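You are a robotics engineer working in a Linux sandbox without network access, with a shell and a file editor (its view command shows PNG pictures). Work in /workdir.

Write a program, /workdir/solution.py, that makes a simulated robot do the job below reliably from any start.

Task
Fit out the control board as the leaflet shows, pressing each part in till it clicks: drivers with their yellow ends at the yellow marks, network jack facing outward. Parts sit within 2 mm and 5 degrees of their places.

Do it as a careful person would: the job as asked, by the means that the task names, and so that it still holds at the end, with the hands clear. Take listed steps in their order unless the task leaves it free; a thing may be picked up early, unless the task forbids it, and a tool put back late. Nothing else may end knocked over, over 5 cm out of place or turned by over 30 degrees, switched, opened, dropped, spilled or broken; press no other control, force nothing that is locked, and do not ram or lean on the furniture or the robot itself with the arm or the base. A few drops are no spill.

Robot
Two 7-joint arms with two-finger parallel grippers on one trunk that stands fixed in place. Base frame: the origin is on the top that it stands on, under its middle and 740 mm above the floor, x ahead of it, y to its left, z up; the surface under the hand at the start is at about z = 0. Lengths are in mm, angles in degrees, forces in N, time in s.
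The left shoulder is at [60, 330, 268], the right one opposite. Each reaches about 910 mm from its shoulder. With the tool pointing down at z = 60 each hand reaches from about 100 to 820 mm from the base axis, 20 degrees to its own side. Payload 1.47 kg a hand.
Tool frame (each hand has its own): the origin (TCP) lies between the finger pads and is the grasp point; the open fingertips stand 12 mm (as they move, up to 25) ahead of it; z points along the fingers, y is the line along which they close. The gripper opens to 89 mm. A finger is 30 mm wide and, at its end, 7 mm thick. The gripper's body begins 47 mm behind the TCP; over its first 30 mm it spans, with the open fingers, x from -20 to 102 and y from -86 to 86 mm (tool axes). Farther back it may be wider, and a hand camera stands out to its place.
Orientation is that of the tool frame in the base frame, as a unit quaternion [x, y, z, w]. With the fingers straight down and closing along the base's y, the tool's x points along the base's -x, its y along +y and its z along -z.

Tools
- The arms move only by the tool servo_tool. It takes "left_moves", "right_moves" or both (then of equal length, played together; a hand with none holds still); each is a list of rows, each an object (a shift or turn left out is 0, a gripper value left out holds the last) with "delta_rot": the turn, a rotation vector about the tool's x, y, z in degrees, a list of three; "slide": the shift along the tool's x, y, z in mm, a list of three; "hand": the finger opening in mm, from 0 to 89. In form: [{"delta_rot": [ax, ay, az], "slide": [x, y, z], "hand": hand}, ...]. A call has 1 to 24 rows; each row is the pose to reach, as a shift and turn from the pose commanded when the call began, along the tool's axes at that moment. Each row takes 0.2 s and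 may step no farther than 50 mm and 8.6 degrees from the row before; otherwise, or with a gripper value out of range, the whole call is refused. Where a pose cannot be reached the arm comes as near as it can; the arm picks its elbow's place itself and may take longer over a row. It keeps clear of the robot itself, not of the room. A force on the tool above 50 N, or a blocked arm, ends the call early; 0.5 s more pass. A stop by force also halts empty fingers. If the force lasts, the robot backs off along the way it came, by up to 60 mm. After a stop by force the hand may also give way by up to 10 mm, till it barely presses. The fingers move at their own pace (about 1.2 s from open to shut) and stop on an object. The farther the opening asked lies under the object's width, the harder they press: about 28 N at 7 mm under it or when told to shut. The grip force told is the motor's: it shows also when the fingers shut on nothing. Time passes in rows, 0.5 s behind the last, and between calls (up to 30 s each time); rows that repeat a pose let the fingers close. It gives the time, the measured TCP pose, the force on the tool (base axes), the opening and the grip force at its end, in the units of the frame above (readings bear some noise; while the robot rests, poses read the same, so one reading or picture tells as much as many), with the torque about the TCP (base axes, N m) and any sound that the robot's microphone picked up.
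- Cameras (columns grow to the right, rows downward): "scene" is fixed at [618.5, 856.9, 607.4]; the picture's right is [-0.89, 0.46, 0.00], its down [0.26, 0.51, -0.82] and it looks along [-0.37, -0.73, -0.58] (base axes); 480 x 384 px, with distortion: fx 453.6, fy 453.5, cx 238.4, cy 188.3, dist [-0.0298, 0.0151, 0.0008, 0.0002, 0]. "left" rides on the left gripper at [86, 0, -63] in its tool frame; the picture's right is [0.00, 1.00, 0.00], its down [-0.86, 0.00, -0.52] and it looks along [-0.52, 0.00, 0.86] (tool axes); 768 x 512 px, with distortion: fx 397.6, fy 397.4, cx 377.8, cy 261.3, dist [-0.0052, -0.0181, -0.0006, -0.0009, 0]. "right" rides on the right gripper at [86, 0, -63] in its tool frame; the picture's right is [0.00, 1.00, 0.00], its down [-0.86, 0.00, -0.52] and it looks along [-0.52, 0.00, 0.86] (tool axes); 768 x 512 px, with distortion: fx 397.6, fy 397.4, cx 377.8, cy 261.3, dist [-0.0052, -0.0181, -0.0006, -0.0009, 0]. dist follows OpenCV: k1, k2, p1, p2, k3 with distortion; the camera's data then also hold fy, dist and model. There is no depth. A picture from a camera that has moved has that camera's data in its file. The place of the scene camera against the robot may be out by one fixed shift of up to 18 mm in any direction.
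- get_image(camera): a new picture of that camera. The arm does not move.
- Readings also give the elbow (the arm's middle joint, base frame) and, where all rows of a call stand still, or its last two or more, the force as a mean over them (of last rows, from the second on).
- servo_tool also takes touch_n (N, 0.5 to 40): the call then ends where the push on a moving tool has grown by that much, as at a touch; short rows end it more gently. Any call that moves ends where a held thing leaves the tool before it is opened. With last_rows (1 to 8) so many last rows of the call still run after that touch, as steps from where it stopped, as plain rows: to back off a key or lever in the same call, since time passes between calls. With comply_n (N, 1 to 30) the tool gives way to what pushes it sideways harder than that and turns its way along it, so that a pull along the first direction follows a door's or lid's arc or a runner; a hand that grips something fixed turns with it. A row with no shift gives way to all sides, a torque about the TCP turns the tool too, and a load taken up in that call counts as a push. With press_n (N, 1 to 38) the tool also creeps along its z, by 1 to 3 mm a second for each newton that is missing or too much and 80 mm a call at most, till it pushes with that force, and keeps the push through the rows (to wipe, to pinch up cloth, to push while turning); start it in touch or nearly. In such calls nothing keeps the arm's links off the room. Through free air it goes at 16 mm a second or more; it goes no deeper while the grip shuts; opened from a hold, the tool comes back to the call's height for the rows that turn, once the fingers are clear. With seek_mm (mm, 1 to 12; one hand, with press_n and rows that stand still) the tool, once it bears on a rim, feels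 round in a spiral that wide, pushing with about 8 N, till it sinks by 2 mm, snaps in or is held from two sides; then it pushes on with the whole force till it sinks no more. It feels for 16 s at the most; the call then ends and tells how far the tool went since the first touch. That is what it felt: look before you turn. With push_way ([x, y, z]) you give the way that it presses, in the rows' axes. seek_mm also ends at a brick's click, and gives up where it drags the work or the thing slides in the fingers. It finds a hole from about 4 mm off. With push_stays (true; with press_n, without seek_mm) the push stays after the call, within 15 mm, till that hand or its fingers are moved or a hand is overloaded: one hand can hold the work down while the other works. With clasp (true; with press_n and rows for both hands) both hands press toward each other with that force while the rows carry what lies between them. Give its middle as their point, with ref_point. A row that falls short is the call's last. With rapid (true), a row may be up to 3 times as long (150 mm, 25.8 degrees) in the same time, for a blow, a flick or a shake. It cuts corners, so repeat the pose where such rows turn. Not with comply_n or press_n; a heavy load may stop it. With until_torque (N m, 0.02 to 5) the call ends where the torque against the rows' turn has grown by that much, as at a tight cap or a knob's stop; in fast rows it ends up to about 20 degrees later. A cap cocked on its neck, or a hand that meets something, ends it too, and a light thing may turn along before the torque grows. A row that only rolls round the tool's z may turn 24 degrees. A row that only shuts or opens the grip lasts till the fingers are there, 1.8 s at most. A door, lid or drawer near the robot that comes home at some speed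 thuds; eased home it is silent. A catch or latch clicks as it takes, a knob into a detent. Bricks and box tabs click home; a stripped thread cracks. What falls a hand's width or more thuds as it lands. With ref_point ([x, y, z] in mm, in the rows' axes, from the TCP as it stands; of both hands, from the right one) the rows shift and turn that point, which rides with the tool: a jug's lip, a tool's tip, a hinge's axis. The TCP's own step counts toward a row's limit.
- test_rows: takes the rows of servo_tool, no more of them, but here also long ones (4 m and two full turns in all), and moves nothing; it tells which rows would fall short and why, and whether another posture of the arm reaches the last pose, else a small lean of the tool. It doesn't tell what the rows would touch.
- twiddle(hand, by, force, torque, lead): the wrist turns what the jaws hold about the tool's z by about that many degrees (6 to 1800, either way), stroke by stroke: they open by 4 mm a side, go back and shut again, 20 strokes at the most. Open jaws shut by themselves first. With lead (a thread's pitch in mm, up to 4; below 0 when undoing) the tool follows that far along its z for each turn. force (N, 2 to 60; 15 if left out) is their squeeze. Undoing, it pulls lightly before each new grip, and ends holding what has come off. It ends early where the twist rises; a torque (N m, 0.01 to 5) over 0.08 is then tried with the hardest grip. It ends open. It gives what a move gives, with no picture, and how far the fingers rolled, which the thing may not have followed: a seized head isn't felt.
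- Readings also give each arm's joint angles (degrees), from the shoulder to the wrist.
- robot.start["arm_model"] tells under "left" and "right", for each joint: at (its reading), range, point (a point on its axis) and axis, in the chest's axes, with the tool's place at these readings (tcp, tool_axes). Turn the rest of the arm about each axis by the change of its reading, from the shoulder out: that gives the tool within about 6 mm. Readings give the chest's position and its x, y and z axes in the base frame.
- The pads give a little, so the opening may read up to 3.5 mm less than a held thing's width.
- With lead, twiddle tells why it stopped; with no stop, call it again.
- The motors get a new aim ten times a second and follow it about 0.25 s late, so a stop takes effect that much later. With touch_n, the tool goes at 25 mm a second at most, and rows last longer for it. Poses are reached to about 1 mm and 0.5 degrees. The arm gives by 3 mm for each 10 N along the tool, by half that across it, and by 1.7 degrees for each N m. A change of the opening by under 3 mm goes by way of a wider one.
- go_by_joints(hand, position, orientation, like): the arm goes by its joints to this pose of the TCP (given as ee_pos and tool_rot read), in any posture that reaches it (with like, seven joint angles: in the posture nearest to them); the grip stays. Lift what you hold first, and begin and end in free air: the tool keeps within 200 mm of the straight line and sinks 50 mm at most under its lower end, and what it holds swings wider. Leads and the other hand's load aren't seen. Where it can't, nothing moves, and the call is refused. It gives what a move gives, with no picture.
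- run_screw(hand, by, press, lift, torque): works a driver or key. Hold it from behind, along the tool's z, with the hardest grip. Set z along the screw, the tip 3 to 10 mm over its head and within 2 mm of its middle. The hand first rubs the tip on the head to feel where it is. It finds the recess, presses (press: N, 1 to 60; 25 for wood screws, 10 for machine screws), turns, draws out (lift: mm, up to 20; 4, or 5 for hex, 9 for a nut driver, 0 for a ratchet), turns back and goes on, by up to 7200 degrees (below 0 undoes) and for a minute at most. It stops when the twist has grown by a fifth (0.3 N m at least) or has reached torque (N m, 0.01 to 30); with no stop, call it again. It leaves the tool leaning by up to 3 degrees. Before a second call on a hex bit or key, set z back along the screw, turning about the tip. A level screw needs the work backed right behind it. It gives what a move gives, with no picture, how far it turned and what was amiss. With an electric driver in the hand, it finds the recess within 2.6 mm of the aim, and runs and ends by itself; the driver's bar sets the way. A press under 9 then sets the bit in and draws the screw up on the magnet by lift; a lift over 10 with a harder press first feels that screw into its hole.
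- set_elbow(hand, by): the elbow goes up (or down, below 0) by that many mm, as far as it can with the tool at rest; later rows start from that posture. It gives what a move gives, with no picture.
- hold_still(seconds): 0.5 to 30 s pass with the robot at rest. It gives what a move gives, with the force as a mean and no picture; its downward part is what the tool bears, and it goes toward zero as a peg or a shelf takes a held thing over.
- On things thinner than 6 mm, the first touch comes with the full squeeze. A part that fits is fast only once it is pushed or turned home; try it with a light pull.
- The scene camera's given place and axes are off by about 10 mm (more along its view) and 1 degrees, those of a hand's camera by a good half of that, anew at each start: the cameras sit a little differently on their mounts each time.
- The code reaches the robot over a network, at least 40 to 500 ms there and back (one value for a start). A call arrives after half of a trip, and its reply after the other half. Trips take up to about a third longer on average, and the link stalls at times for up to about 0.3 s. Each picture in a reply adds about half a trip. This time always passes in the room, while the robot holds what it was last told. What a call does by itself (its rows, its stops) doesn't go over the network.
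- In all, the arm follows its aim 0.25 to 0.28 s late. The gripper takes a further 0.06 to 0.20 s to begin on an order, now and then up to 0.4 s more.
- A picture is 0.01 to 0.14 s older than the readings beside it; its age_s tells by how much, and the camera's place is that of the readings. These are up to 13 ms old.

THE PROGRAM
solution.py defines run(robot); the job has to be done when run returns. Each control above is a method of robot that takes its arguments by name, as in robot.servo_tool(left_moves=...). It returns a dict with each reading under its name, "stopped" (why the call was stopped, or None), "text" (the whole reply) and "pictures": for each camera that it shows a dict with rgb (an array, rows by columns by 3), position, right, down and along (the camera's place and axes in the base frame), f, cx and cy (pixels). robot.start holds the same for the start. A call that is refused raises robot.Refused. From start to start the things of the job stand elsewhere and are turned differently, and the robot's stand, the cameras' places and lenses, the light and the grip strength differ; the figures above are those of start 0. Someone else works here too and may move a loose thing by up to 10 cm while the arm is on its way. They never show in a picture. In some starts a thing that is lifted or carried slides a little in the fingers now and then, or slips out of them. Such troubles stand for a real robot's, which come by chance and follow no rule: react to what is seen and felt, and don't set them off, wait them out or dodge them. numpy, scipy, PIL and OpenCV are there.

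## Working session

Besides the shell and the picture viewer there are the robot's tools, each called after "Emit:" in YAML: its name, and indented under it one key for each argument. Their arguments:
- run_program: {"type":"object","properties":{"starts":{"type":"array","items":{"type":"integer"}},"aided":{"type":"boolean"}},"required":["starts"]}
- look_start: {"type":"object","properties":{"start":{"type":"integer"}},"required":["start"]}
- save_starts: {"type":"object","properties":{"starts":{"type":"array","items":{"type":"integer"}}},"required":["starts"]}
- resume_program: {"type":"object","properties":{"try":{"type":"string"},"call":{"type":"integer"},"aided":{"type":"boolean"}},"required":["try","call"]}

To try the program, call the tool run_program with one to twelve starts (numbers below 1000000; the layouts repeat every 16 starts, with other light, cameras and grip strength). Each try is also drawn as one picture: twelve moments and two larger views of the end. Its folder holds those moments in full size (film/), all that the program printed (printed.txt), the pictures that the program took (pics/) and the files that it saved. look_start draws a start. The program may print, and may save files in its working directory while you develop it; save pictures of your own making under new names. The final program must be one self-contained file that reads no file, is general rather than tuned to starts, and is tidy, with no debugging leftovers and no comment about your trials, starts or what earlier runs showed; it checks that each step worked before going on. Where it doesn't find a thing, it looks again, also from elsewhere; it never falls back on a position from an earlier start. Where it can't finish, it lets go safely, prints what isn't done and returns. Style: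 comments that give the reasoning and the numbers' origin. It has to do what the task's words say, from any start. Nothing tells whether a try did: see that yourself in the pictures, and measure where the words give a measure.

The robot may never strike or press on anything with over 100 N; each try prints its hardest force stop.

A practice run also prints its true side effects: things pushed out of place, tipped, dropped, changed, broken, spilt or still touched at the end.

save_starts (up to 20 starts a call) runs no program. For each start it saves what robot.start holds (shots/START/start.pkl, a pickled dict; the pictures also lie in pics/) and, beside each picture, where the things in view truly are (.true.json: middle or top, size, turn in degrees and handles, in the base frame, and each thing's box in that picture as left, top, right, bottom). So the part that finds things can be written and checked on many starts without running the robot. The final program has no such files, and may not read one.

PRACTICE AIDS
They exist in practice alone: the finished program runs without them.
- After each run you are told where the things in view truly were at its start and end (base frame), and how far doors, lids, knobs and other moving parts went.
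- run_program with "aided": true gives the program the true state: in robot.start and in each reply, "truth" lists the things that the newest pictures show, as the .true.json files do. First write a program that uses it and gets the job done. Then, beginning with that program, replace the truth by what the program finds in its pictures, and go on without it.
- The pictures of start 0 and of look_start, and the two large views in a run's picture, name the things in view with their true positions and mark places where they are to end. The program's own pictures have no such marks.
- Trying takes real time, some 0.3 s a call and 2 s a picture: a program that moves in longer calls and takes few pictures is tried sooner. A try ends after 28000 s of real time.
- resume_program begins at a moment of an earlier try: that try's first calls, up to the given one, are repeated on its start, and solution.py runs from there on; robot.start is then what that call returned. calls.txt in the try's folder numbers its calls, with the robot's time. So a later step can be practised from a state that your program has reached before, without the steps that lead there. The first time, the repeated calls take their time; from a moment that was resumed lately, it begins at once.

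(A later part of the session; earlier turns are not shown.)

```bash
cd /workdir && cat src/motion.py
```

```text
from g import *

# ---------------------------------------------------------------------------------------------------------------------
# The arms. The robot does not keep clear of the room, nor one hand of the other, so all moves are checked here.
# ---------------------------------------------------------------------------------------------------------------------

BACK = Pose([0, 0, -55])  # from a grasp to where the hand waits, its fingers well clear of the part
LIFT = 45 * UP  # takes a part from the bench over the fitted ones, whose tops are at 42 mm
LOW = block(-2000, 2000, -2000, 2000, 0, 24)  # free moves stay above what may lie unseen on the bench


class Trouble(Exception):
    """A step did not work out."""


class NoWay(Trouble):
    """No way was found for a move; the arm is still in free air."""


def facing(heading, pitch=0.0):
    """Tool axes with the fingers down, leaning toward the heading by the pitch."""
    return turn([0, 0, heading]) @ turn([0, -pitch, 0]) @ np.diag([-1.0, 1.0, -1.0])


def effort(a, b):
    """How far two postures are apart, in radians; the wrist's joints sweep less room, and count less."""
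    return np.linalg.norm((a - b) * [1, 1, 1, 1, 0.5, 0.5, 0.3], axis=-1)


def tip(opening):
    """How far the fingertips are ahead of the TCP: they swing on 55 mm links, from 25 mm (at 16 mm open) to 12."""
    return np.sqrt(55 ** 2 - (opening / 2 - 8) ** 2) - 29.8


FINGERS, PALM, IN_SIGHT = np.s_[:6], np.s_[6:], np.s_[:-2]  # of a hand's solids; the last two are its own camera


@cache
def hand_solids(opening, shut=None, margin=0.0):
    """A hand in the tool frame; with `shut`, all the room that the fingers sweep in closing to that width.

    The fingers are 30 mm wide and thicken from the tip in three stages; then come their links, the body, its plug
    and the camera on its bracket, as the data sheet and photos of the other hand give them.
    """
    inner, outer, front = (shut or opening) / 2, opening / 2, tip(max(shut or opening, 16))
    half = 15 + margin
    fingers = [block(-half, half, side * inner, side * (outer + thick + margin), front - far, front - near)
               for side in (-1, 1) for near, far, thick in ((0, 5, 8), (5, 14, 10.5), (14, 38, 13))]
    links = [rod((0, side * (outer + 12), front - 40), (0, side * (outer + 32), front - 68), 14) for side in (-1, 1)]
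    return np.array(fingers + links + [block(-22, 22, -38, 38, -165, -62, 16), block(-55, -33, -20, 20, -125, -80, 3),
                                       block(72, 108, -19, 19, -105, -62, 3), rod((35, 0, -122), (85, 0, -92), 10)])


class Chain:
    """An arm's joints and links, from the robot's own model of it. Postures q come in stacks."""

    def __init__(self, model, chest):
        self.at = np.radians(model['at'])
        # 5 degrees short of the stops, and with elbow and wrist bent: straight ones have no defined way to move.
        self.limits = np.radians(model['range']).T + np.radians([[5], [-5]])
        self.limits[0, [3, 5]] = np.radians([38, 14])
        self.points, self.axes = np.array(model['point']) + chest, unit(model['axis'])
        tool_axes = Rotation.from_matrix(np.array(model['tool_axes']).T).as_matrix()
        self.tool = Pose(np.array(model['tcp']) + chest, tool_axes)
        self.crosses = np.array([np.cross(np.eye(3), axis) for axis in self.axes])
        # The column that it stands on, then (joint before it, solid) for shoulder, upper arm, elbow, forearm, wrist
        # and flange. The radii enclose the housings.
        P, A, z = self.points, self.axes, self.tool.R[:, 2]
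        x, y = P[0, :2]
        self.column = np.array([rod((x, y, 0), P[0], 52), block(x - 45, x + 45, y - 45, y + 45, -20, -8, 22)])
        self.links = [(1, rod(P[1] - 70 * A[1], P[1] + 70 * A[1], 60)), (2, rod(P[1], P[2], 58)),
                      (3, rod(P[3] - 50 * A[3], P[3] + 50 * A[3], 58)), (3, rod(P[3], P[4], 70)),
                      (5, rod(P[5] - 45 * A[5], P[5] + 45 * A[5], 50)), (5, rod(P[6] - 30 * z, P[6] - 105 * z, 48))]

    def frames(self, q):
        """(R, p) by which what follows each joint has moved from the model's posture; last, the tool's pose."""
        R, p, out = np.tile(np.eye(3), (len(q), 1, 1)), np.zeros((len(q), 3)), []
        for angle, K, point in zip((q - self.at).T, self.crosses, self.points):
            on_axis = R @ point + p
            R = R @ (np.eye(3) + np.sin(angle)[:, None, None] * K + (1 - np.cos(angle))[:, None, None] * (K @ K))
            p = on_axis - R @ point
            out.append((R, p))
        return out + [(R @ self.tool.R, R @ self.tool.p + p)]

    def poses(self, q):
        return [Pose(p, R) for R, p in zip(*self.frames(np.atleast_2d(q))[-1])]

    def solve(self, poses, seed=None):
        """Postures for tool poses by damped least squares, NaN where there is none. The third joint keeps its seed."""
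        goal_p, goal_R = np.array([pose.p for pose in poses]), np.array([pose.R for pose in poses])
        if seed is None:  # elbow up, hand down, turned toward where the wrist will be, 215 mm behind the TCP
            wrist = goal_p - 215 * goal_R[:, :, 2] - self.points[0]
            q = np.tile([0, 0, 0, 1.7, 0, 1.4, 0], (len(poses), 1))
            q[:, 0] = np.arctan2(wrist[:, 1], wrist[:, 0]) * self.axes[0, 2]
        else:
            q = np.array(np.broadcast_to(seed, (len(poses), 7)))
        todo = np.arange(len(q))
        for _ in range(30):  # 300 mm, about a link's length, weigh as much as a radian
            frames = self.frames(q[todo])
            R, p = frames[-1]
            turns = Rotation.from_matrix(goal_R[todo] @ R.transpose(0, 2, 1)).as_rotvec()
            miss = np.c_[(goal_p[todo] - p) / 300, turns]
            axes = np.stack([F @ axis for (F, _), axis in zip(frames, self.axes)], 1)
            points = np.stack([F @ point + t for (F, t), point in zip(frames, self.points)], 1)
            J = np.concatenate([np.cross(axes, p[:, None] - points) / 300, axes], 2)
            J[:, 2] = 0
            step = np.linalg.solve(J @ J.transpose(0, 2, 1) + 1e-3 * np.eye(7), J @ miss[:, :, None])[..., 0]
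            new = q[todo] + step / np.maximum(1, np.abs(step[:, :6]).max(1, keepdims=True) / 0.5)
            new[:, :6] = np.clip(new[:, :6], *self.limits[:, :6])
            q[todo] = new
            todo = todo[np.abs(miss).max(1) > 1e-3]
            if not len(todo):
                break
        if seed is None:
            q[:, 6] = (q[:, 6] + np.pi) % (2 * np.pi) - np.pi
        q[todo] = np.nan
        q[np.abs(q[:, 6]) > self.limits[1, 6]] = np.nan
        return q

    def solids(self, q, hand):
        frames = self.frames(np.atleast_2d(q))
        links = [carried(solid, *frames[k]) for k, solid in self.links]
        return np.concatenate(links + [carried(hand, *frames[-1])], 1)


class Arm:
    """One arm: its readings, the pose last commanded (aim), its load and how it holds that (grasp)."""

    def __init__(self, robot, side, scene, parking):
        self.robot, self.side, self.scene, self.parking = robot, side, scene, np.radians(parking)
        self.chain = Chain(robot.start['arm_model'][side], np.array(robot.start['chest position']))
        self.other = self.load = self.grasp = self.table = None
        self.clicked, self.trail = False, deque(maxlen=8)
        self.read(robot.start)
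        self.aim = self.pose
        self.camera, self.mount = self.pose.inv() * View(robot.start['pictures'][side]).told, Pose()

    def read(self, reply):
        place, rotation, joints, self.force, opening = (np.array(reply[f'{self.side}_{name}'], float) for name in (
            'ee_pos', 'tool_rot', 'joint angles', 'ft_force', 'grip_width'))
        self.pose, self.q = Pose(place, Rotation.from_quat(rotation).as_matrix()), np.radians(joints)
        self.opening, self.stopped = float(opening), reply.get('stopped')
        self.clicked = self.clicked or any(sound in reply['text'] for sound in ('snap', 'click'))
        if self.load:
            self.load.pose = self.pose * self.grasp.pose.inv()

    def hand(self):
        """The hand's solids with its load."""
        solids = hand_solids(round(self.opening))
        return np.vstack([solids, placed(self.load.shape.bulk, self.grasp.pose.inv())]) if self.load else solids

    def body(self, q=None, hand=None):
        q, hand = self.q if q is None else q, self.hand() if hand is None else hand
        return np.vstack([self.chain.column, self.chain.solids(q, hand)[0]])

    def surroundings(self, without=()):
        """What is in the way once the other arm is parked."""
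        return np.vstack([self.scene.obstacles(without), self.other.body(self.other.parking, hand_solids(60))])

    def room_for(self, q, obstacles, hand=None):
        """Each posture's gap to the obstacles, and that of wrist and hand to the arm's own column and upper arm."""
        q = np.atleast_2d(q)
        gaps, solved = np.full(len(q), -np.inf), np.isfinite(q[:, 0])
        if solved.any():
            solids = self.chain.solids(q[solved], self.hand() if hand is None else hand)
            own = np.concatenate([solids[:, :2], np.tile(self.chain.column, (len(solids), 1, 1))], 1)
            gaps[solved] = np.minimum(clearance(solids, obstacles), clearance(solids[:, 4:], own))
        return gaps

    # Moves of the tool

    def send(self, poses, opening=None, **options):
        """Plays the poses as rows, 24 to a call; False if something stopped the hand."""
        for first in range(0, len(poses), 24):
            batch, rows = poses[first:first + 24], []
            for pose in batch:
                step = self.aim.inv() * pose
                rows.append({'slide': step.p.tolist(), 'delta_rot': step.since(Pose())[3:].tolist()})
                if opening is not None:
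                    rows[-1]['hand'] = float(np.clip(opening, 0, 89))
            self.read(self.robot.servo_tool(**{f'{self.side}_moves': rows}, **options))
            self.aim = self.pose if self.stopped else batch[-1]
            if self.stopped:
                return False
        return True

    def slide(self, goal, step=30.0, **options):
        """Straight to the goal, in rows within the limits of 50 mm and 8.6 degrees; False if something stopped it."""
        change = goal.since(self.aim)
        length = np.linalg.norm(change[:3])
        n = int(max(1, np.ceil(length / step), np.ceil(np.linalg.norm(change[3:]) / 8)))
        shares = np.arange(1, n + 1) / n
        if 'touch_n' in options and length > 4:  # a stop takes 0.25 s to act, so the last 3 mm go at 1 mm a row
            shares = np.r_[shares * (1 - 3 / length), 1 - np.array([2, 1, 0]) / length]
        return self.send([self.aim.moved(change * share) for share in shares], **options)

    def check(self, goal):
        if self.stopped or np.linalg.norm(self.pose.p - goal.p) > 5:
            self.aim = self.pose
            raise Trouble(f"the {self.side} hand did not arrive: {self.stopped or 'it fell short'}")

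    def line(self, goal, **options):
        """Straight to the goal, which it has to reach. Poses are met to 1 mm; a hand 2.5 mm off is sent the rest."""
        for _ in range(3):
            if not self.slide(goal, **options) or np.linalg.norm(self.pose.p - goal.p) < 2.5:
                break
            self.aim = self.pose
        self.check(goal)

    def settle(self, goal, within, **options):
        """The same, then closer by the readings. Part of each miss is scatter, so only two thirds are made up."""
        self.line(goal, **options)
        for _ in range(5):
            miss = self.pose.since(goal)
            if np.linalg.norm(miss[:3]) < within and np.linalg.norm(miss[3:]) < 0.4:
                break
            self.aim = self.aim.moved(0.65 * miss)
            self.send([goal, goal], **options)
            self.check(goal)

    def seek(self, force):
        """Presses straight down, feeling for the socket; returns how far the hand sank."""
        before = self.pose.p[2]
        if self.send([self.aim] * 3, press_n=force, seek_mm=4, push_way=(-self.aim.R[2]).tolist()):
            # The aim has crept down too, and lies deeper by the arm's give of 0.3 mm a newton.
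            self.aim = self.aim.moved(UP * (self.pose.p[2] - self.aim.p[2] - 0.3 * self.force[2]))
        return before - self.pose.p[2]

    def wipe(self, way, force):
        """Presses along the fingers, allowing 8 rows for the force to build up, and goes on pressing along a way."""
        self.send([self.aim.moved(way * max(row, 0) / 16) for row in range(-7, 17)], press_n=force)
        self.aim = self.pose

    def grip(self, opening):
        self.send([self.aim] * 2, opening)

    def let_go(self, opening):
        """Opens only as far as there is room, and backs off."""
        if self.load:
            self.load.held, self.load = self.other.load is self.load, None
        self.grip(opening)
        self.line(self.aim * BACK)

    def pinches(self, grasp):
        """Whether the opening fits the grasp; the pads give by up to 3.5 mm."""
        return max(grasp.width - 4, 0.5) < self.opening < grasp.width + 2

    def check_load(self):
        if not self.pinches(self.grasp):
            raise Trouble(f'the {self.load.kind.name} slipped out')

    # Moves by the joints: these keep the elbow where the model has it, as rows do not.

    def between(self, a, b):
        """Postures from one to the other, in steps of 12 mm and 5 degrees of the tool at most."""
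        poses = self.chain.poses(np.linspace(a, b, 9))
        steps = np.array([after.since(before) for before, after in zip(poses, poses[1:])])
        n = 8 * max(np.linalg.norm(steps[:, :3], axis=1).max() / 12, np.linalg.norm(steps[:, 3:], axis=1).max() / 5)
        return np.linspace(a, b, int(n) + 2)

    def detours(self, ends):
        """Postures to go by: the latest ones, drawn up, in, back or aside from either end, and folded high."""
        nodes = list(self.trail)
        for q, pose in zip(ends, self.chain.poses(ends)):
            inward = unit((self.chain.points[0] - pose.p) * [1, 1, 0])
            shifts = [inward * back + UP * up for up, back in ((40, 0), (120, 0), (240, 0), (120, 100), (240, 150))]
            shifts += [-70 * pose.R[:, 2], -150 * pose.R[:, 2]]
            nodes += list(self.chain.solve([pose.moved(shift) for shift in shifts], q))
            nodes += [q + np.eye(7)[0] * np.radians(angle) for angle in (-20, 20)]
        for base, roll in product((*ends[:, 0], ends[:, 0].mean()), ends[:, 6]):
            for shoulder, elbow in ((-30, 115), (-10, 80), (-45, 95)):
                nodes.append(np.r_[base, np.radians([shoulder, 0, elbow, 0, 180 - elbow - shoulder]), roll])
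        return np.array(nodes)

    def route(self, start, goal, other_arm, hand):
        """The corners of a way that keeps 8 mm clear of everything, or nearly as clear as its ends are; or None."""
        if np.isnan(goal).any():
            return None
        ends, obstacles = np.array([start, goal]), np.vstack([self.scene.obstacles(), other_arm, LOW])
        need = np.clip(self.room_for(ends, obstacles, hand).min() - 1.0, 0.0, 8.0)

        def free(a, b):  # out of a tighter place, it will do that the room only grows
            room = self.room_for(self.between(a, b), obstacles, hand)
            return room[-1] > need and (room > np.minimum(need, np.maximum.accumulate(room) - 0.5)).all()

        if free(start, goal):
            return [goal]
        nodes = self.detours(ends)
        nodes = np.vstack([ends, nodes[self.room_for(nodes, obstacles, hand) > need]])
        # Each corner costs a little too. Only the best way's legs are checked.
        cost, checked = effort(nodes[:, None], nodes) + 0.2, set()
        while True:
            total, before = dijkstra(cost, indices=0, return_predecessors=True)
            if np.isinf(total[1]):
                return None
            way = [1]
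            while way[0]:
                way.insert(0, before[way[0]])
            for leg in zip(way, way[1:]):
                if leg not in checked and not free(*nodes[list(leg)]):
                    cost[leg] = cost[leg[::-1]] = np.inf
                    break
                checked.add(leg)
            else:
                return list(nodes[way[1:]])

    def swing(self, q):
        """One leg. The robot keeps within 200 mm of the straight line, so a leg that bulges by 130 is halved."""
        halfway = (self.q + q) / 2
        middle, pose = self.chain.poses([halfway, q])
        chord = self.pose.p - pose.p
        if np.linalg.norm(np.cross(middle.p - pose.p, chord)) > 130 * np.linalg.norm(chord) + 1:
            self.swing(halfway)
            return self.swing(q)
        try:
            self.read(self.robot.go_by_joints(hand=self.side, position=pose.p.tolist(), like=np.degrees(q).tolist(),
                                              orientation=Rotation.from_matrix(pose.R).as_quat().tolist()))
            self.aim = pose
        except self.robot.Refused:  # a long leg is halved; a short one is played as rows, which leave the elbow alone
            log('refused', pose, np.degrees(q - self.q).round())
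            if np.abs(q - self.q).max() > 1.0:
                self.swing(halfway)
                return self.swing(q)
            if abs(q[2] - self.q[2]) > np.radians(10):
                raise NoWay(f'the robot finds no way for the {self.side} arm') from None
            self.send(self.chain.poses(self.between(self.q, q)[1:]))
        self.check(pose)

    def travel(self, goal):
        corners = self.route(self.q, goal, self.other.body(), self.hand())
        if not corners:
            raise NoWay(f'the {self.side} arm finds no clear way')
        for corner in corners:
            self.trail.append(self.q)
            self.swing(corner)

    def parked(self):
        return np.abs(self.q - self.parking).max() < 0.3

    def park(self):
        if not self.parked():
            self.travel(self.parking)

    def go(self, goal):
        """Travels with the other arm parked; if this one bars the other's way, it parks first."""
        try:
            self.other.park()
        except NoWay:
            self.park()
            self.other.park()
        self.travel(goal)
```

```bash
cd /workdir && cat src/plan.py
```

```text
from scene import *

# ---------------------------------------------------------------------------------------------------------------------
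# Planning. Ways of doing a thing are compared by costs: about 1 for each notable drawback, such as a shallow bite.
# ---------------------------------------------------------------------------------------------------------------------

# The tool's pose in the part's frame; the width between the pads, their area of contact (mm2), how deep the part lies
# between them, and how far that contact is off the part's axis. Grasps of one sort differ little.
Grasp = namedtuple('Grasp', 'pose width area bite lever sort')
# A grasp on a part in a place, with the fingers' spare room a side, the arm and its posture, and a level slide.
Hold = namedtuple('Hold', 'cost grasp place spare arm q way', defaults=(None, None, np.zeros(3)))
Plan = namedtuple('Plan', 'cost pick fitting')
LEANS = (0, -7, 7, -15, 15, -25, 25, -35, 35, -45, 45)
SPARES = {2.0: 2.0, 3.0: 0.7, 4.0: 0.2, 5.0: 0.0}  # their costs; the hand meets a pose to about 1 mm
SIDES = (Pose(), HALF_TURN)  # the same grasp, with the camera on the one side or the other


@cache
def thickness(shape, axis):
    """Points on a 0.5 mm grid across an axis, and at each the part's two ends along the axis."""
    across = np.delete(range(3), axis)
    grid = np.array(list(product(*(np.arange(shape.lo[:, k].min() + 0.25, shape.hi[:, k].max(), 0.5) for k in across))))
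    inside = ((grid[:, None] > shape.lo[:, across]) & (grid[:, None] < shape.hi[:, across])).all(2)
    grid, inside = grid[inside.any(1)], inside[inside.any(1)]
    return (np.insert(grid, axis, 0, 1), np.where(inside, shape.lo[:, axis], np.inf).min(1),
            np.where(inside, shape.hi[:, axis], -np.inf).max(1))


def pinches(shape, axis, z, offset, depths):
    """Grasps that close along an axis, the fingers pointing along z, set aside by an offset, their tips at depths."""
    cells, lo, hi = thickness(shape, axis)
    y = np.eye(3)[axis]
    x = np.cross(y, z)
    origin = (shape.middle @ x + offset) * x
    # The pads stop on the thickest spot that they cover or nearly cover, and touch what is within 0.8 mm of it.
    inside = np.minimum(15 - np.abs((cells - origin) @ x), depths[:, None] - cells @ z)
    low, high = np.where(inside > -0.7, lo, np.inf).min(1), np.where(inside > -0.7, hi, -np.inf).max(1)
    touched = (inside > 0) & (lo < low[:, None] + 0.8) & (hi > high[:, None] - 0.8)
    bites, areas = (inside * touched).max(1), touched.sum(1) / 4
    for k in np.flatnonzero((bites > 1.6) & (areas > 7.5)):  # less would be lost in the errors of eye and hand
        width = round(high[k] - low[k], 1)
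        pose = Pose(origin + (low[k] + high[k]) / 2 * y + (depths[k] - tip(max(width, 16))) * z, np.c_[x, y, z])
        lever = np.linalg.norm(cells[touched[k], :2].mean(0))
        yield Grasp(pose, width, areas[k], bites[k], lever, (axis, *z.round(2), round(offset / 8)))


def grasps(shape, pose, leans=LEANS, across=1.5, along=1.5):
    """The ways to take a part that lies so from within 50 degrees of above, the fingers 0.6 mm over its floor."""
    down, floor = -pose.R[2], pose(shape.corners)[:, 2].min() + 0.6
    for axis, y in enumerate(np.eye(3)):
        if abs(down @ y) > 0.75:
            continue
        for z in turn(np.outer(leans, y)) @ unit(down - (down @ y) * y):
            if down @ z <= 0.64:
                continue
            x, nearest = np.cross(y, z), (shape.corners @ z).min()
            offsets = np.arange(15 + np.ptp(shape.corners @ x) / 2 - 3, 2, -across)  # down to 3 mm of overlap
            for offset in np.r_[0, offsets, -offsets]:
                lowest = (pose((shape.middle @ x + offset) * x + shape.middle * y)[2] - 15 * abs(down @ x)
                          - (shape.bulk[12 + axis] + 12) * abs(down @ y))  # the fingers' lowest corner at depth 0
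                deepest = min((lowest - floor) / (down @ z), nearest + 14)
                if deepest > nearest + 1.6:
                    yield from pinches(shape, axis, z, offset, np.arange(deepest, nearest + 1.6, -along))


def tilt(tool):
    return np.degrees(np.arccos(np.clip(-tool.R[2, 2], -1, 1)))


def strain(q):
    """The cost of postures: a forearm rolled aside, an elbow or a wrist nearly straight."""
    return (0.3 * np.abs(q[..., 4]) + 2 * np.maximum(np.radians(75) - q[..., 3], 0)
            + 3 * np.maximum(np.radians(22) - q[..., 5], 0))


def pick_cost(grasp, lean):
    return 15 / min(grasp.area, 100) + 4 / min(grasp.bite, 8) + 0.025 * lean + 0.1 * abs(grasp.sort[-1])


def press_cost(grasp, lean):
    """Pressing asks more of a grasp than carrying, and would twist a part that is held off its axis."""
    return 60 / min(grasp.area, 140) + 8 / min(grasp.bite, 10) + 0.08 * lean + 0.2 * grasp.lever


def best(items):
    return min(filter(None, items), key=lambda item: item.cost, default=None)


def best_of_each(items, sort):
    """The cheapest item of each sort, in the order of their costs."""
    chosen = {}
    for item in sorted(items, key=lambda item: item.cost):
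        chosen.setdefault(sort(item), item)
    return list(chosen.values())


def hand_gaps(givers, taker, givers_part=FINGERS, takers_part=FINGERS):
    """The room between two hands on one part, each opened as far as it needs to come or go."""
    theirs = np.array([placed(hand_solids(grasp.width + 7, grasp.width)[givers_part], grasp.pose) for grasp in givers])
    return clearance(theirs, placed(hand_solids(taker.width + 8, taker.width)[takers_part], taker.pose), 6.0)


class Planner:
    def __init__(self, scene, arms):
        self.scene, self.arms, self.failures = scene, arms, []

    def fingered(self, options, thing, rating, sink=0.0):
        """For each (place, grasp) the hold with the most spare room, or None if the fingers have not 0.7 mm to spare.

        `sink` is how much lower they may come while pressing.
        """
        tools = [place * grasp.pose for place, grasp in options]
        obstacles = self.scene.obstacles([thing], fine=True)[1:]  # the grasps themselves keep off the bench
        todo, holds = np.array([k for k, tool in enumerate(tools) if tilt(tool) < 51], int), [None] * len(options)
        for spare, cost in SPARES.items():
            if not len(todo):
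                break
            hands = (hand_solids(options[k][1].width + 2 * spare, options[k][1].width, 0.5 * spare - 1) for k in todo)
            fingers = np.array([placed(hand[FINGERS], tools[k].moved(-sink * UP)) for hand, k in zip(hands, todo)])
            todo = todo[clearance(fingers, obstacles, 1.0) > 0.7]
            for k in todo:
                place, grasp = options[k]
                holds[k] = Hold(cost + rating(grasp, tilt(tools[k])), grasp, place, spare)
        return holds

    def reached(self, arm, holds, side, thing):
        """Each hold with the arm's posture, or None unless the arm gets there and away with 6 mm to spare."""
        if not holds:
            return []
        holds = [hold._replace(grasp=hold.grasp._replace(pose=hold.grasp.pose * side), arm=arm) for hold in holds]
        tools, obstacles = [hold.place * hold.grasp.pose for hold in holds], arm.surroundings([thing])
        palm = hand_solids(max(hold.grasp.width + 2 * hold.spare for hold in holds))[PALM]
        q = arm.chain.solve(tools)
        room = arm.room_for(q, obstacles, palm)
        for away in (lambda k: tools[k] * BACK, lambda k: tools[k].moved(holds[k].way + LIFT),
                     lambda k: tools[k].moved(holds[k].way)):
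            todo = np.flatnonzero(room > 6)
            if len(todo):
                postures = arm.chain.solve([away(k) for k in todo], q[todo])
                room[todo] = np.minimum(room[todo], arm.room_for(postures, obstacles, palm))
        todo, found = np.flatnonzero(room > 6), [None] * len(holds)
        if len(todo):
            # The robot itself may refuse to come within 35 mm of the other arm's column and shoulder.
            crowded = clearance(arm.chain.solids(q[todo], palm), arm.other.body(arm.other.parking)[:3], 40.0) < 35
            for k, cost in zip(todo, strain(q[todo]) + 15 / room[todo] - 0.5 + 3 * crowded):
                found[k] = holds[k]._replace(cost=holds[k].cost + cost + self.grudge(arm, tools[k]), q=q[k])
        return found

    def reached_by_any(self, holds, thing):
        return [hold for arm, side in product(self.arms, SIDES)
                for hold in self.reached(arm, holds, side, thing) if hold]

    def grudge(self, arm, tool):
        """What has failed is tried again only for lack of a better way."""
        return 2.0 * sum(who is arm and apart(old.p, tool.p) < 30 and np.abs(old.R - tool.R).max() < 0.2
                         for who, old in self.failures)

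    def picks(self, thing):
        """The holds on a part where it lies; for a pinned one, with the best slide that the fingers can follow."""
        options = [(thing.pose, grasp) for grasp in grasps(thing.shape, thing.pose)]
        holds = list(filter(None, self.fingered(options, thing, pick_cost)))
        if not holds or not self.scene.pinned(thing):
            return holds
        fingers = np.array([placed(hand_solids(hold.grasp.width)[FINGERS], hold.place * hold.grasp.pose)
                            for hold in holds])
        obstacles, todo, found = self.scene.obstacles([thing], fine=True)[1:], np.arange(len(holds)), []
        for cost, way in self.exits(thing)[:8]:
            free = todo
            for shift in np.linspace(0, way, int(np.linalg.norm(way) / 4) + 2):
                free = free[clearance(fingers[free] + np.pad(shift, (0, 13)), obstacles, 1.0) > 0.7]
            found += [holds[k]._replace(cost=holds[k].cost + cost, way=way) for k in free]
            todo = np.setdiff1d(todo, free)
        return found

    def exits(self, thing):
        """(cost, shift) of the straight, level slides that take a pinned part 4 mm clear of the PCB, best first."""
        board, bulk = placed(BOARD.solids, self.scene.board), placed(thing.shape.bulk, thing.pose)
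        others = np.vstack([self.scene.obstacles([thing, BOARD], fine=True)[1:], board[2:]])
        steps, ways = np.arange(0, 200, 2.0), []
        for direction in yaws(range(0, 360, 5))[:, 0]:
            bulks = shifted(bulk, np.outer(steps, direction))
            end = np.argmax(clearance(bulks, board[:1], 5.0) > 4)
            room = clearance(bulks[:end + 1], others, 4.0)
            if room.min() > min(room[0] - 0.3, 0.7):  # it may be touching something to begin with
                ways.append((steps[end] / 100 + 1 - room.mean() / 4, direction * steps[end]))
        return sorted(ways, key=lambda way: way[0])

    def direct(self, thing, seat, picks):
        """The best plan with one grasp for both, firm and upright enough to press with."""
        options = [(pick, way) for pick in picks for way in thing.kind.turns
                   if pick.grasp.area > 25 and tilt(seat * pick.grasp.pose) < 27]
        fittings = self.fingered([(seat * way, pick.grasp) for pick, way in options], thing, press_cost, sink=1.5)
        pairs = [Plan(pick.cost + fitting.cost, pick, fitting)
                 for (pick, _), fitting in zip(options, fittings) if fitting]
        pairs = best_of_each(pairs, lambda pair: (pair.pick.grasp.sort, pair.fitting.place.R[0, 0]))
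        plans = []
        for arm, side in product(self.arms, SIDES):  # the arm that is already out is preferred
            both = zip(self.reached(arm, [pair.pick for pair in pairs], side, thing),
                       self.reached(arm, [pair.fitting for pair in pairs], side, thing))
            plans += [Plan(pick.cost + fitting.cost + 0.2 * arm.parked(), pick, fitting)
                      for pick, fitting in both if pick and fitting]
        return best(plans)

    def handover(self, thing, seat, picks):
        """The best plan in which one hand picks the part up by a side or its pins and the other takes it by its top."""
        picks = best_of_each([pick for pick in picks if pick.grasp.pose.R[2, 2] > -0.6],
                             lambda pick: (pick.grasp.sort, round(pick.grasp.pose.inv().p[0], 1)))
        if not picks:
            return None
        options = [(seat * way, grasp) for grasp in grasps(thing.shape, seat, leans=[0], across=6, along=0.8)
                   if grasp.area > 40 and grasp.bite > 4 and grasp.lever < 4 for way in thing.kind.turns]
        pairs = []
        for fitting in filter(None, self.fingered(options, thing, press_cost, sink=1.5)):
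            gaps = hand_gaps([pick.grasp for pick in picks], fitting.grasp)
            pairs += [Plan(pick.cost + fitting.cost, pick, fitting) for pick, gap in zip(picks, gaps) if gap > 0.6]
        pairs = best_of_each(pairs, lambda pair: (pair.pick.grasp.sort[:-1], pair.fitting.grasp.sort[0],
                                                  pair.fitting.place.R[0, 0]))
        plans = []
        for arm in self.arms:
            givers = [self.reached(arm, [pair.pick for pair in pairs], side, thing) for side in SIDES]
            takers = [self.reached(arm.other, [pair.fitting for pair in pairs], side, thing) for side in SIDES]
            for pick, fitting in (both for one, other in product(givers, takers) for both in zip(one, other)):
                if pick and fitting and all(hand_gaps([pick.grasp], fitting.grasp, *parts)[0] > 5
                                            for parts in ((PALM, np.s_[:]), (np.s_[:], PALM))):
                    plans.append(Plan(pick.cost + fitting.cost + 1, pick, fitting))  # 1 for the handover itself
        # Finding a place to meet is slow, so it is done once for each way that the hands stand to each other.
        plans = best_of_each(plans, lambda plan: (
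            plan.pick.arm, *(plan.pick.grasp.pose.R.T @ plan.fitting.grasp.pose.R).round(2).ravel()))
        found = []
        for cost, pick, fitting in plans[:16]:
            limit = best(found).cost - cost if found else np.inf
            if limit > 0:
                meetings = islice(self.meetings(pick, fitting, thing, limit), 1)
                found += [Plan(cost + more, pick, fitting) for more, _, _ in meetings]
        return best(found)

    def meetings(self, pick, fitting, thing, limit=np.inf):
        """(cost, giver's posture, taker's posture) for passing a part, best first.

        They are drawn round the way in which each hand leans from its own side. Low over bare bench and with short
        ways to and fro, a part that slips does not go far. Either hand must be able to back off with 22 mm to spare.
        """
        giver, taker, chance, n = pick.arm, fitting.arm, np.random.default_rng(0), 3000
        a, b = pick.grasp.pose.R[:, 2], fitting.grasp.pose.R[:, 2]
        toward = unit(taker.chain.points[0] - giver.chain.points[0])
        down = unit(a + b + 1e-3 * pick.grasp.pose.R[:, 1])  # the hands may point straight at each other
        level = Rotation.align_vectors([-UP, toward], [down, unit(a - b)])[0].as_matrix()
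        spots = self.free_spots(self.scene.board.p, [thing])[:80]
        R = yaws(chance.uniform(-110, 110, n)) @ turn(chance.normal(size=(n, 3)) * [20, 20, 0]) @ level
        p = spots[chance.integers(len(spots), size=n)] + chance.triangular(60, 60, 400, n)[:, None] * UP
        places, obstacles = list(map(Pose, p, R)), np.vstack([self.scene.obstacles([thing]), LOW])
        qa, qb = (hold.arm.chain.solve([place * hold.grasp.pose for place in places]) for hold in (pick, fitting))
        costs = (strain(qa) + strain(qb) + 0.6 * (effort(qa, pick.q) + effort(qb, fitting.q)) + (p[:, 2] - 60) / 150
                 + (p[:, 0] < 130))  # between the robot's columns the ways in and out are narrow
        hand, todo = hand_solids(40), np.argsort(costs)[:np.sum(costs < limit)]

        def gets_away(hold, place, mine, theirs):
            arm = hold.arm
            back, other = arm.chain.solve([place * hold.grasp.pose * BACK], mine)[0], arm.other.body(theirs, NOTHING)
            return (arm.room_for([mine, back], np.vstack([obstacles, other]), hand).min() > 22
                    and arm.route(back, arm.parking, arm.other.body(theirs, hand), hand))

        for batch in (todo[first:first + 150] for first in range(0, len(todo), 150)):
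            for arm, q in ((giver, qa), (taker, qb)):
                batch = batch[arm.room_for(q[batch], obstacles, hand) > 22]
            for k in batch[:12]:
                if gets_away(pick, places[k], qa[k], qb[k]) and gets_away(fitting, places[k], qb[k], qa[k]):
                    yield costs[k], qa[k], qb[k]

    def fitting(self, thing, seat):
        """The best plan, or None if the part can't be fitted from where it lies. Below 8, no handover does better."""
        picks = self.picks(thing)
        plan = self.direct(thing, seat, picks)
        if plan is None or plan.cost > 8:
            plan = best([plan, self.handover(thing, seat, picks)])
        log('plan', thing.kind.name, plan and (round(plan[0], 1), show(plan[1]), show(plan[2])))
        return plan

    def free_spots(self, near, without):
        """Places with 100 mm of bare bench, first those that are near and where both arms work with ease."""
        spots = self.scene.cells(420) * [1, 1, 0]
        posts = shifted(block(-15, 15, -15, 15, 0, 100, 35), spots)
        spots = spots[clearance(posts, self.scene.obstacles(without)[1:], 5.0) > 0]
        reach = np.array([apart(spots, arm.chain.points[0]) for arm in self.arms])
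        return spots[np.argsort(apart(spots, near) + 5 * np.abs(reach - np.clip(reach, 260, 560)).sum(0))]

    def set_down(self, arm, thing, grasp):
        """The best hold that puts a part on a free spot, so that it rests or else just as it hangs; or None."""
        shape, spots = thing.shape, self.free_spots(thing.middle, [])[:8]
        hanging = facing(0) @ grasp.pose.R.T
        for ways in (rests(shape), [(hanging, -((shape.corners - shape.middle) @ hanging[2]).min())]):
            options = [(Pose(spot + (height + 0.6) * UP, yaw @ R) * Pose(-shape.middle), grasp)
                       for R, height in ways for spot in spots for yaw in yaws(range(0, 360, 30))]
            holds = list(filter(None, self.fingered(options, thing, lambda _, lean: 0.03 * lean)))
            if holds := list(filter(None, self.reached(arm, holds, Pose(), thing))):
                return min(holds, key=lambda hold: hold.cost + 0.2 * apart(spots, hold.place(shape.middle)).argmin())
        return None

    def shifting(self, thing):
        """(pick, set-down) that takes a part to a free spot, or None.

        A part pinned far in is only slid to the PCB's rim, where a better grasp has room; it has no set-down.
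        """
        picks = self.reached_by_any(best_of_each(self.picks(thing), lambda pick: pick.grasp.sort), thing)
        for pick in sorted(picks, key=lambda pick: pick.cost)[:10]:
            inside = [shift for shift in np.linspace(0, pick.way, 50)
                      if np.linalg.norm(shift) > 5 and self.scene.over_pcb(thing.middle + shift)]
            if inside:
                log('drag', thing.kind.name, show(pick), inside[-1])
                return pick._replace(way=inside[-1]), None
            if set_down := self.set_down(pick.arm, thing, pick.grasp):
                log('shift', thing.kind.name, show(pick), show(set_down))
                return pick, set_down
        return None

    def pushes(self, thing, heading):
        """(cost, grasp) for the shut fingers standing 2 mm behind a part.

        Either a finger's back (8 mm off the TCP) or both fingers' sides (15 mm) do the pushing. They reach to 1 mm
        over the part's floor, or to its middle, which may tip it over but needs less room between fitted parts.
        """
        bulk, heights = placed(thing.shape.bulk, thing.pose), {thing.floor + 1: 0.5}
        if thing.middle[2] > thing.floor + 5:
            heights[thing.middle[2]] = 1.5
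        for height, aside, lean, (roll, front) in product(heights, (0, -4, 4), (0, 20, 35), ((0, 8), (90, 15))):
            edge = Pose([*thing.middle[:2], height], self.scene.board.R @ facing(heading) @ turn([lean, 0, 0]))
            tool = edge * Pose([aside, -front, -tip(16)], turn([0, 0, roll]))
            back = np.outer(np.arange(0, -40, -1), unit(edge.R[:, 1] * [1, 1, 0]))
            behind = back[np.argmax(clearance(shifted(placed(hand_solids(0)[FINGERS], tool), back), bulk, 3.0) > 2)]
            cost = heights[height] + 0.1 * abs(aside) + 0.02 * lean + roll / 90
            yield cost, Grasp(thing.pose.inv() * tool.moved(behind), 0, 0, 0, 0, None)

    def presses(self, thing):
        """(cost, grasp) for the shut fingertips, 30 by 14 mm, lying flat on 30 mm2 or more of a part's top.

        They grip better than the bench does, so the part then follows them whichever way they go.
        """
        points, upward = thing.pose(thing.shape.skin[0]), thing.shape.skin[1] @ thing.pose.R[2]
        top = points[:, 2].max()
        upward = np.maximum(upward, 0) * (points[:, 2] > top - 1)
        for heading, x, y in product(range(0, 180, 30), (0, -9, 9, -17, 17), (0, -5, 5, -10, 10)):
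            tool = Pose([*thing.middle[:2], top], self.scene.board.R @ facing(heading)) * Pose([x, y, -tip(16)])
            area = upward @ (np.abs(tool.inv()(points)[:, :2]) < (14, 6)).all(1)
            if area > 30:
                yield 60 / area, Grasp(thing.pose.inv() * tool, 0, area, 0, 0, None)

    def nudging(self, thing):
        """A push or a drag with the shut fingers that takes a part to where there is more room round it, or None.

        If the part can't pass as it lies, it will do that the ball inside it can: what meets a corner turns aside.
        """
        ball = block(*thing.middle.repeat(2), thing.shape.bulk[12:15].min())[None]
        return self.best_nudge(thing, placed(thing.shape.solids, thing.pose)) or self.best_nudge(thing, ball)

    def best_nudge(self, thing, solids):
        obstacles = self.scene.obstacles([thing], fine=True)
        obstacles = obstacles[tops(obstacles) > thing.floor + 0.8]
        post = rod(thing.middle, thing.middle + 110 * UP, 0)[None]

        def finger_gaps(grasp, steps):
            return clearance(shifted(placed(hand_solids(0)[FINGERS], thing.pose * grasp.pose), steps), obstacles, 2.0)

        holds, presses = [], [press for press in self.presses(thing) if finger_gaps(press[1], np.zeros((1, 3)))[0] > 1]
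        presses = sorted(presses, key=lambda press: press[0])[::len(presses) // 20 + 1]
        for heading in range(0, 360, 15):
            steps = np.outer(np.arange(0, 120, 3), self.scene.board.R @ facing(heading)[:, 1])
            gaps = clearance(shifted(solids, steps), obstacles, 2.0)
            steps = steps[np.cumprod(gaps > min(gaps[0] - 0.3, 0.5)) > 0]  # it may be touching something to begin with
            room = clearance(shifted(post, steps), obstacles, 60.0)
            for cost, grasp in [*self.pushes(thing, heading), *presses] if room.max() > room[0] + 3 else []:
                gain = (room - room[0]) * np.cumprod(finger_gaps(grasp, steps) > 0.7)
                if gain.max() > 3:
                    holds.append(Hold(cost - gain.max() / 12, grasp, thing.pose, 0, way=steps[gain.argmax()]))
        return best(self.reached_by_any(holds, thing))
#DEV


def show(hold):
    g = hold.grasp
    return '%s c%.1f w%.1f a%.0f b%.1f lev%.1f sp%.0f tilt%.0f tcp%s q%s %s' % (hold.arm.side[0], hold.cost, g.width, g.area, g.bite, g.lever, hold.spare, tilt(hold.place * g.pose), g.pose.p.round(1), np.degrees(hold.q).round(), hold.way.round() if hold.way.any() else '')
```

```bash
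cd /workdir && cat src/scene.py
```

```text
from vision import *
from motion import *

# ---------------------------------------------------------------------------------------------------------------------
# What is known of the bench
# ---------------------------------------------------------------------------------------------------------------------

# From afar, parts of one colour can't be told apart. Each family has its kinds with their telling material, the least
# area (mm2) and contrast of a patch worth a closer look, and the height of a part's middle over what it lies on.
Family = namedtuple('Family', 'kinds area contrast height')
FAMILIES = [Family({RED_DRIVER: RED, RED_FUSE: RED}, 25, 0.2, 9),
            Family({BLUE_DRIVER: BLUE, NETWORK_MODULE: NAVY, BLUE_FUSE: SKY}, 30, 0.2, 9),
            Family({TERMINAL_BLOCK: GREEN}, 85, 0.2, 11),
            Family({FUSE_COVER: SMOKE, NETWORK_MODULE: SHINY}, 280, 0.09, 15)]
# Cosines from the vertical between which a sight line is of use: flatter than 55 degrees things hide each other,
# steeper than 16 the lamps' glare washes out the colours.
FLATTEST, STEEPEST = 0.57, 0.96


class Hint:
    """A place to look at more closely, with how well its colour fits each kind and from how far it was seen."""

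    def __init__(self, middle, family, fits, distance):
        self.middle, self.family, self.fits, self.distance = middle, family, fits, distance


class Thing:
    """A part whose pose is known."""

    def __init__(self, kind, pose):
        self.kind, self.shape, self.pose, self.seated, self.held = kind, kind.shape, pose, False, False

    @property
    def middle(self):
        return self.pose(self.shape.middle)

    @property
    def floor(self):
        return self.pose(self.shape.corners)[:, 2].min()


def in_view(points, camera, solids):
    """Which points a hand camera shows well, inside the middle 85 % or so of its picture."""
    x, y, z = camera.inv()(points).T
    steepness = unit(camera.p - points)[:, 2]
    good = (np.abs(x) < 0.85 * z) & (np.abs(y) < 0.55 * z) & (steepness > FLATTEST + 0.05) & (steepness < STEEPEST)
    if len(solids):
        good[good] = ~hidden(points[good], camera.p, solids)
    return good


def alike(a, b, within):
    return a.family is b.family and apart(a.middle, b.middle) < within


def shrunk(mask, size):
    return cv2.erode(mask.view(np.uint8), np.ones((size, size))) > 0


class Scene:
    """The fixtures' poses, the parts found, the hints still open or dismissed, and the places not yet seen."""

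    def __init__(self):
        self.board = self.sheet = self.rack = None
        self.things, self.hints, self.dismissed, self.unseen = [], [], [], np.zeros((0, 3))

    def loose(self):
        return [thing for thing in self.things if not thing.seated and not thing.held]

    def fitted(self):
        return [thing for thing in self.things if thing.seated]

    def furniture(self):
        """(solids, material) of the bench, which comes first, the wall and the leaflet."""
        if self.board is None:
            return [(block(-2000, 2000, -2000, 2000, -100, 0), TABLE)]
        bench = Pose(self.board.p * [1, 1, 0], self.board.R)
        items = [(placed(BENCH, bench), TABLE), (placed(WALL, bench), UNKNOWN)]
        if self.sheet:
            items += [(placed(SHEET.solids, self.sheet), PAPER), (placed(EASEL, self.sheet * LEANING.inv()), UNKNOWN)]
        return items

    def shapes(self, without):
        """(shape, pose, part or None) of what is on the bench, but for the given parts and fixtures."""
        fixtures = ((BOARD, self.board), (PARTS_RACK, self.rack))
        return ([(shape, pose, None) for shape, pose in fixtures if pose and shape not in without]
                + [(thing.shape, thing.pose, thing) for thing in self.things if thing not in without])

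    def contents(self, without=()):
        """The solids that a camera sees, with the material of each and the part that it belongs to."""
        items = [(np.reshape(solids, (-1, 16)), material, None) for solids, material in self.furniture()]
        items += [(placed(shape.solids, pose), shape.material, thing) for shape, pose, thing in self.shapes(without)]
        return (np.vstack([solids for solids, _, _ in items]),
                np.concatenate([np.broadcast_to(material, len(solids)) for solids, material, _ in items]),
                [thing for solids, _, thing in items for _ in solids])

    def look(self, photo, without=()):
        return Look(photo, *self.contents(without))

    def obstacles(self, without=(), fine=False):
        """The solids to keep clear of, the bench first: a box for each thing, or all its pieces if `fine`."""
        solids = [solids for solids, _ in self.furniture()] + [TRUNK]
        if self.sheet is None:  # it may stand anywhere ahead, and is 265 mm high
            solids.append(block(230, 2000, -2000, 2000, 0, 275))
        solids += [placed(shape.solids if fine else shape.bulk, pose)
                   for shape, pose, thing in self.shapes(without) if not (thing and thing.held)]
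        for x, y, z in (hint.middle for hint in self.hints):  # 40 mm across hold the largest part
            solids.append(block(x - 12, x + 12, y - 12, y + 12, 0, z + 12, 8))
        return np.vstack(solids)

    def on_board(self, point, margin=0):
        return (np.abs(self.board.inv()(point)[:2]) < BOARD.hi[1, :2] + margin).all()

    def over_pcb(self, point):
        return (np.abs(self.board.inv()(point)[:2]) < BOARD.hi[0, :2] - 3).all()

    def on_bench(self, points):
        """Short of the bench's rim and the wall, and not behind the robot, where others keep their things."""
        return (np.abs(self.board.inv()(points)[..., :2]) < (540, 340)).all(-1) & (points[..., 0] > -50)

    def pinned(self, thing):
        """Whether some of the part is caught under the PCB, so that it can't be lifted where it is."""
        lifted = placed(thing.shape.solids, thing.pose.moved(3 * UP))
        return clearance(lifted[None], placed(BOARD.solids[0], self.board))[0] < 0

    def entry(self, thing, seat):
        """How far over its seat a part begins to meet what is there."""
        lifts = np.arange(0, 30, 0.5)
        bulks = shifted(placed(thing.shape.bulk, seat), np.outer(lifts, UP))
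        return lifts[np.argmax(clearance(bulks, self.obstacles([thing], fine=True), 1.0) > 0)]

    def cells(self, radius):
        """Points over the bench round the board, about a part's size apart."""
        steps = np.arange(-radius, radius + 1, 30)
        points = self.board([(x, y, 12) for x in steps for y in steps])
        return points[self.on_bench(points) & (apart(points, self.board.p) < radius)]

    # The fixtures and the cameras

    def place_board(self, looks, pose):
        """The board near a pose; the slack is that of a camera not yet calibrated."""
        pose = search_turns(BOARD, looks, pose.R[None], pose, (5, 5, 5, 0.5, 0.5, 1))
        return Match(BOARD, looks, pose, (10, 10, 10, 2, 2, 2), (6, 4, 3, 2, 1.5))

    @staticmethod
    def is_board(match):
        """Half of its edges are found, and half of its 24000 mm2 are in view."""
        return match.support > 0.5 and match.area > 12000

    def find_board(self, photo):
        """Tries the board every way round on the photo's greenest places, most of which are the leaflet's figures."""
        looks, matches = [self.look(photo, [BOARD])], []
        green = cv2.blur(np.float32(photo.fits(PCB) - photo.fits(UNKNOWN) > 0.5), (61, 61))
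        R = yaws(np.arange(0, 360, 0.5))
        scatter = np.random.default_rng(0).normal(size=(len(R), 3)) * [25, 25, 0]
        while len(matches) < 12 and green.max() > 0.1 and not any(match.support > 0.7 for match in matches):
            y, x = np.unravel_index(green.argmax(), green.shape)
            green[max(y - 60, 0):y + 60, max(x - 60, 0):x + 60] = 0  # the board is some 170 by 100 pixels
            p = photo.on_level([x, y], PCB_TOP) + BOARD.middle + scatter
            pose = search(BOARD, looks, R, p, (20, 20, 3, 0, 0, 8))
            matches += [self.place_board(looks, pose * way) for way in (Pose(), HALF_TURN)]
        match = max(matches, key=lambda match: match.support, default=None)
        log('board', match, [round(match.support, 2) for match in matches])
        if match and self.is_board(match) and match.support > 0.65:  # a figure yields up to half of the edges too
            self.board = Pose([*match.pose.p[:2], PCB_TOP], laid(BOARD, match.pose.R)[0])

    def find_fixture(self, shape, photos, standing, angles):
        """Tries a large plain thing all over the bench, turned from the board by a range of angles."""
        looks, chance = [self.look(photo, [shape]) for photo in photos], np.random.default_rng(0)
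        R = yaws(chance.uniform(*angles, 2500)) @ self.board.R @ standing.R
        p = self.board(chance.uniform((-400, -250, 0), (400, 380, 0), (len(R), 3)))
        p[:, 2] = standing(shape.middle)[2]
        pose = search(shape, looks, R, p, (20, 20, 0, 0, 0, 8))
        ways = yaws([0, 90 if shape is PARTS_RACK else 0])  # the rack is nearly square
        pose = search_turns(shape, looks, pose.R @ ways, pose, (4, 4, 0, 0, 0, 2))
        match = Match(shape, looks, pose, (5, 5, 0.1, 0.05, 0.05, 3), (6, 4, 3, 2))
        log('fixture', match)
        return match.pose if match.score > 0.4 * match.area > 1500 else None

    def find_fixtures(self, photos):
        self.sheet = None  # or its easel would hide it
        self.sheet = self.find_fixture(SHEET, photos, LEANING, (-35, 35))
        self.rack = self.find_fixture(PARTS_RACK, photos, Pose(), (0, 90))

    def calibrate(self, arms, shots):
        """Finds how both cameras sit and where the board is, so that all (arm, photo) agree on the board.

        Returns for each arm how many of its photos showed the board.
        """
        sightings = []
        for arm, photo in shots:
            match = self.place_board([self.look(photo, [BOARD])], self.board)
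            if self.is_board(match):
                # Neighbouring edges err together, so the fit's spread is doubled; the readings' noise comes on top.
                spread = 4 * np.linalg.inv(match.information) + np.diag(np.square([0.15, 0.15, 0.2, 0.04, 0.04, 0.04]))
                sightings.append((arm, photo.told, photo.pose.inv() * match.pose, np.linalg.inv(spread)))
        # The mounts are off by some 8 mm and 1 degree; the board lies level at its known height.
        sigma = np.array([8, 8, 8, 1, 1, 1] * 2 + [50, 50, 0.01, 0.001, 0.001, 10])
        for robust in (False, False, True, True, True):
            H, g = np.diag(sigma ** -2), np.zeros(18)
            g[:12] = -np.concatenate([arm.mount.since(Pose()) for arm in arms]) / sigma[:12] ** 2
            for arm, told, in_camera, weight in sightings:
                k, camera = 6 * arms.index(arm), told * arm.mount
                seen = camera * in_camera
                miss, J = seen.since(self.board), np.c_[np.zeros((6, 12)), -np.eye(6)]
                J[:3, k:k + 3] = J[3:, k + 3:k + 6] = camera.R
                J[:3, k + 3:k + 6] = np.radians(np.cross(camera.R.T, seen.p - camera.p).T)
                weight = weight / (1 + robust * (miss @ weight @ miss) / 20)
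                H, g = H + J.T @ weight @ J, g - J.T @ weight @ miss
            step = np.linalg.solve(H, g)
            for k, arm in enumerate(arms):
                arm.mount = arm.mount * Pose().moved(step[6 * k:6 * k + 6])
            self.board = self.board.moved(step[12:])
        for arm, photo in shots:
            photo.pose = photo.told * arm.mount
        log('calibrated', len(sightings), len(shots), self.board, [arm.mount.since(Pose()) for arm in arms])
        return [sum(arm is who for who, *_ in sightings) for arm in arms]

    # The loose parts

    def spot_hints(self, look):
        """Patches that fit a part's colour much better than what is known to be there."""
        photo, found = look.photo, []
        plain = ~look.covered_by(self.things) & (look.material != UNKNOWN) & (look.material != PAPER)
        coloured = shrunk(plain, 7) & photo.stands_out()
        for family in FAMILIES:
            fits = {kind: photo.fits(material) for kind, material in family.kinds.items()}
            # Grey parts hardly stand out, and show only against the bare bench.
            where = shrunk(look.material == TABLE, 9) if FUSE_COVER in fits else coloured
            new = (np.max(list(fits.values()), 0) > look.fit + 0.45) & where
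            new = cv2.morphologyEx(new.view(np.uint8), cv2.MORPH_OPEN, np.ones((2, 2)))
            count, labels = cv2.connectedComponents(cv2.dilate(new, np.ones((5, 5))))
            ys, xs = np.nonzero(new)
            for y, x in ((ys[patch], xs[patch]) for patch in (labels[ys, xs] == k for k in range(1, count))):
                depth, ray = np.median(look.depth[y, x]), photo.rays([x.mean(), y.mean()])[0]
                area = len(y) * (depth / photo.lens[0]) ** 2  # up to a few parts side by side
                if family.area < area < 3500 and -ray[2] > FLATTEST and photo.contrast(y, x) > family.contrast:
                    middle = photo.pose.p + ray * (depth + family.height / ray[2])
                    if self.on_bench(middle):
                        means = {kind: fit[y, x].mean() for kind, fit in fits.items()}
                        found.append(Hint(middle, family, means, depth))
        return found

    def unexplained(self, hints):
        lying = [thing for thing in self.things if not thing.held]
        return [hint for hint in hints
                if not any(apart(hint.middle, thing.middle) < 0.8 * thing.shape.radius for thing in lying)
                and not any(alike(hint, old, 12) for old in self.dismissed)]

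    def dismiss(self, hint):
        self.dismissed.append(hint)
        self.hints = self.unexplained(self.hints)

    def cross_off(self, photo):
        self.unseen = self.unseen[~in_view(self.unseen, photo.pose, np.vstack([self.contents()[0], photo.robot]))]

    def lose(self, thing):
        """Its pose is no longer known; what is left is a hint to look there, even at what was dismissed nearby."""
        self.things = [other for other in self.things if other is not thing]
        family = next(family for family in FAMILIES if thing.kind in family.kinds)
        spot = thing.middle * [1, 1, 0] + UP * (family.height + PCB_TOP * self.on_board(thing.middle))
        self.hints.append(Hint(spot, family, {kind: float(kind is thing.kind) for kind in family.kinds}, np.inf))
        self.dismissed = [hint for hint in self.dismissed if apart(hint.middle, spot) > 60]

    def update(self, photo):
        """Forgets the parts and hints that a photo shows to be gone, and notes its new hints, which it returns."""
        look = self.look(photo)
        for thing in self.loose():
            pixels = look.covered_by([thing])
            discoloured = look.shows(thing.middle) and pixels.sum() > 60 and look.fit[pixels].mean() < 0.25
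            if discoloured and not self.confirm(thing, photo):
                log('gone', thing.kind.name, thing.middle, look.fit[pixels].mean())
                self.things.remove(thing)
                return self.update(photo)
        self.cross_off(photo)
        found = self.unexplained(self.spot_hints(look))

        def outdated(hint):
            """A view as near as the hint's own, or a close one, shows the place bare or gives a new hint for it."""
            sight = photo.pose.p - hint.middle
            if np.linalg.norm(sight) > max(hint.distance, 260) or not look.shows(hint.middle):
                return False
            x, y = photo.project(hint.middle).astype(int)
            bare = look.fit[y - 8:y + 9, x - 8:x + 9].mean() > 0.5 and FLATTEST < unit(sight)[2] < STEEPEST
            return bare or any(alike(hint, new, 22) for new in found)

        self.hints = [hint for hint in self.hints if not outdated(hint)]
        self.hints += [new for new in found if not any(alike(new, old, 22) for old in self.hints)]
        return found

    @staticmethod
    def shows(kind, match, share):
        """Whether 0.4 of a part's edges are found, and its colour scores the given share of its area.

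        The cover takes on the colour of what is behind it, so with more of its edges it needs none of its own.
        """
        return match.support > (0.4 if match.score > share * match.area else 0.6 if kind is FUSE_COVER else 1)

    def identify(self, photos, spot, kinds):
        """Notes the part at a spot, if one of the kinds matches well and shows in each of the photos."""
        looks = [self.look(photo) for photo in photos]
        matches = {kind: locate(kind.shape, looks, spot) for kind in kinds}
        kind = max(kinds, key=lambda kind: matches[kind].score * (1 + matches[kind].support))
        match = matches[kind]
        log('identify', spot, kind.name, match)
        each = [rate(kind.shape, [look], match.pose.R[None], match.pose(kind.shape.middle)[None]) for look in looks]
        in_each = all((score[0] > 0.1 * area[0] or kind is FUSE_COVER) and area[0] > 25 for score, area in each)
        # Even a fuse in the rack shows 260 mm2. A match with much less, or sunk into the bench, is something else.
        sunk = Thing(kind, match.pose).floor < -2.5
        if match.area < 170 or sunk or not in_each or not self.shows(kind, match, 0.4):
            return False
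        self.things.append(Thing(kind, right_way_round(kind, looks, match.pose)))
        self.hints = self.unexplained(self.hints)
        return True

    def confirm(self, thing, photo):
        """Whether a photo shows the thing in its place: within the task's 2 mm if fitted, and closer for a grasp."""
        match = Match(thing.shape, [self.look(photo, [thing])], thing.pose, (1.5, 1.5, 1.5, 3, 3, 3))
        moved = photo.project(match.pose(thing.shape.corners)) - photo.project(thing.pose(thing.shape.corners))
        off = np.linalg.norm(moved, axis=1).mean() * np.linalg.norm(thing.middle - photo.pose.p) / photo.lens[0]
        log('confirm', thing.kind.name, match.pose.since(thing.pose), 'off %.2f score %.0f area %.0f support %.2f' % (off, match.score, match.area, match.support))
        return off < (2.0 if thing.seated else 1.3) and match.area > 30 and self.shows(thing.kind, match, 0.25)
```

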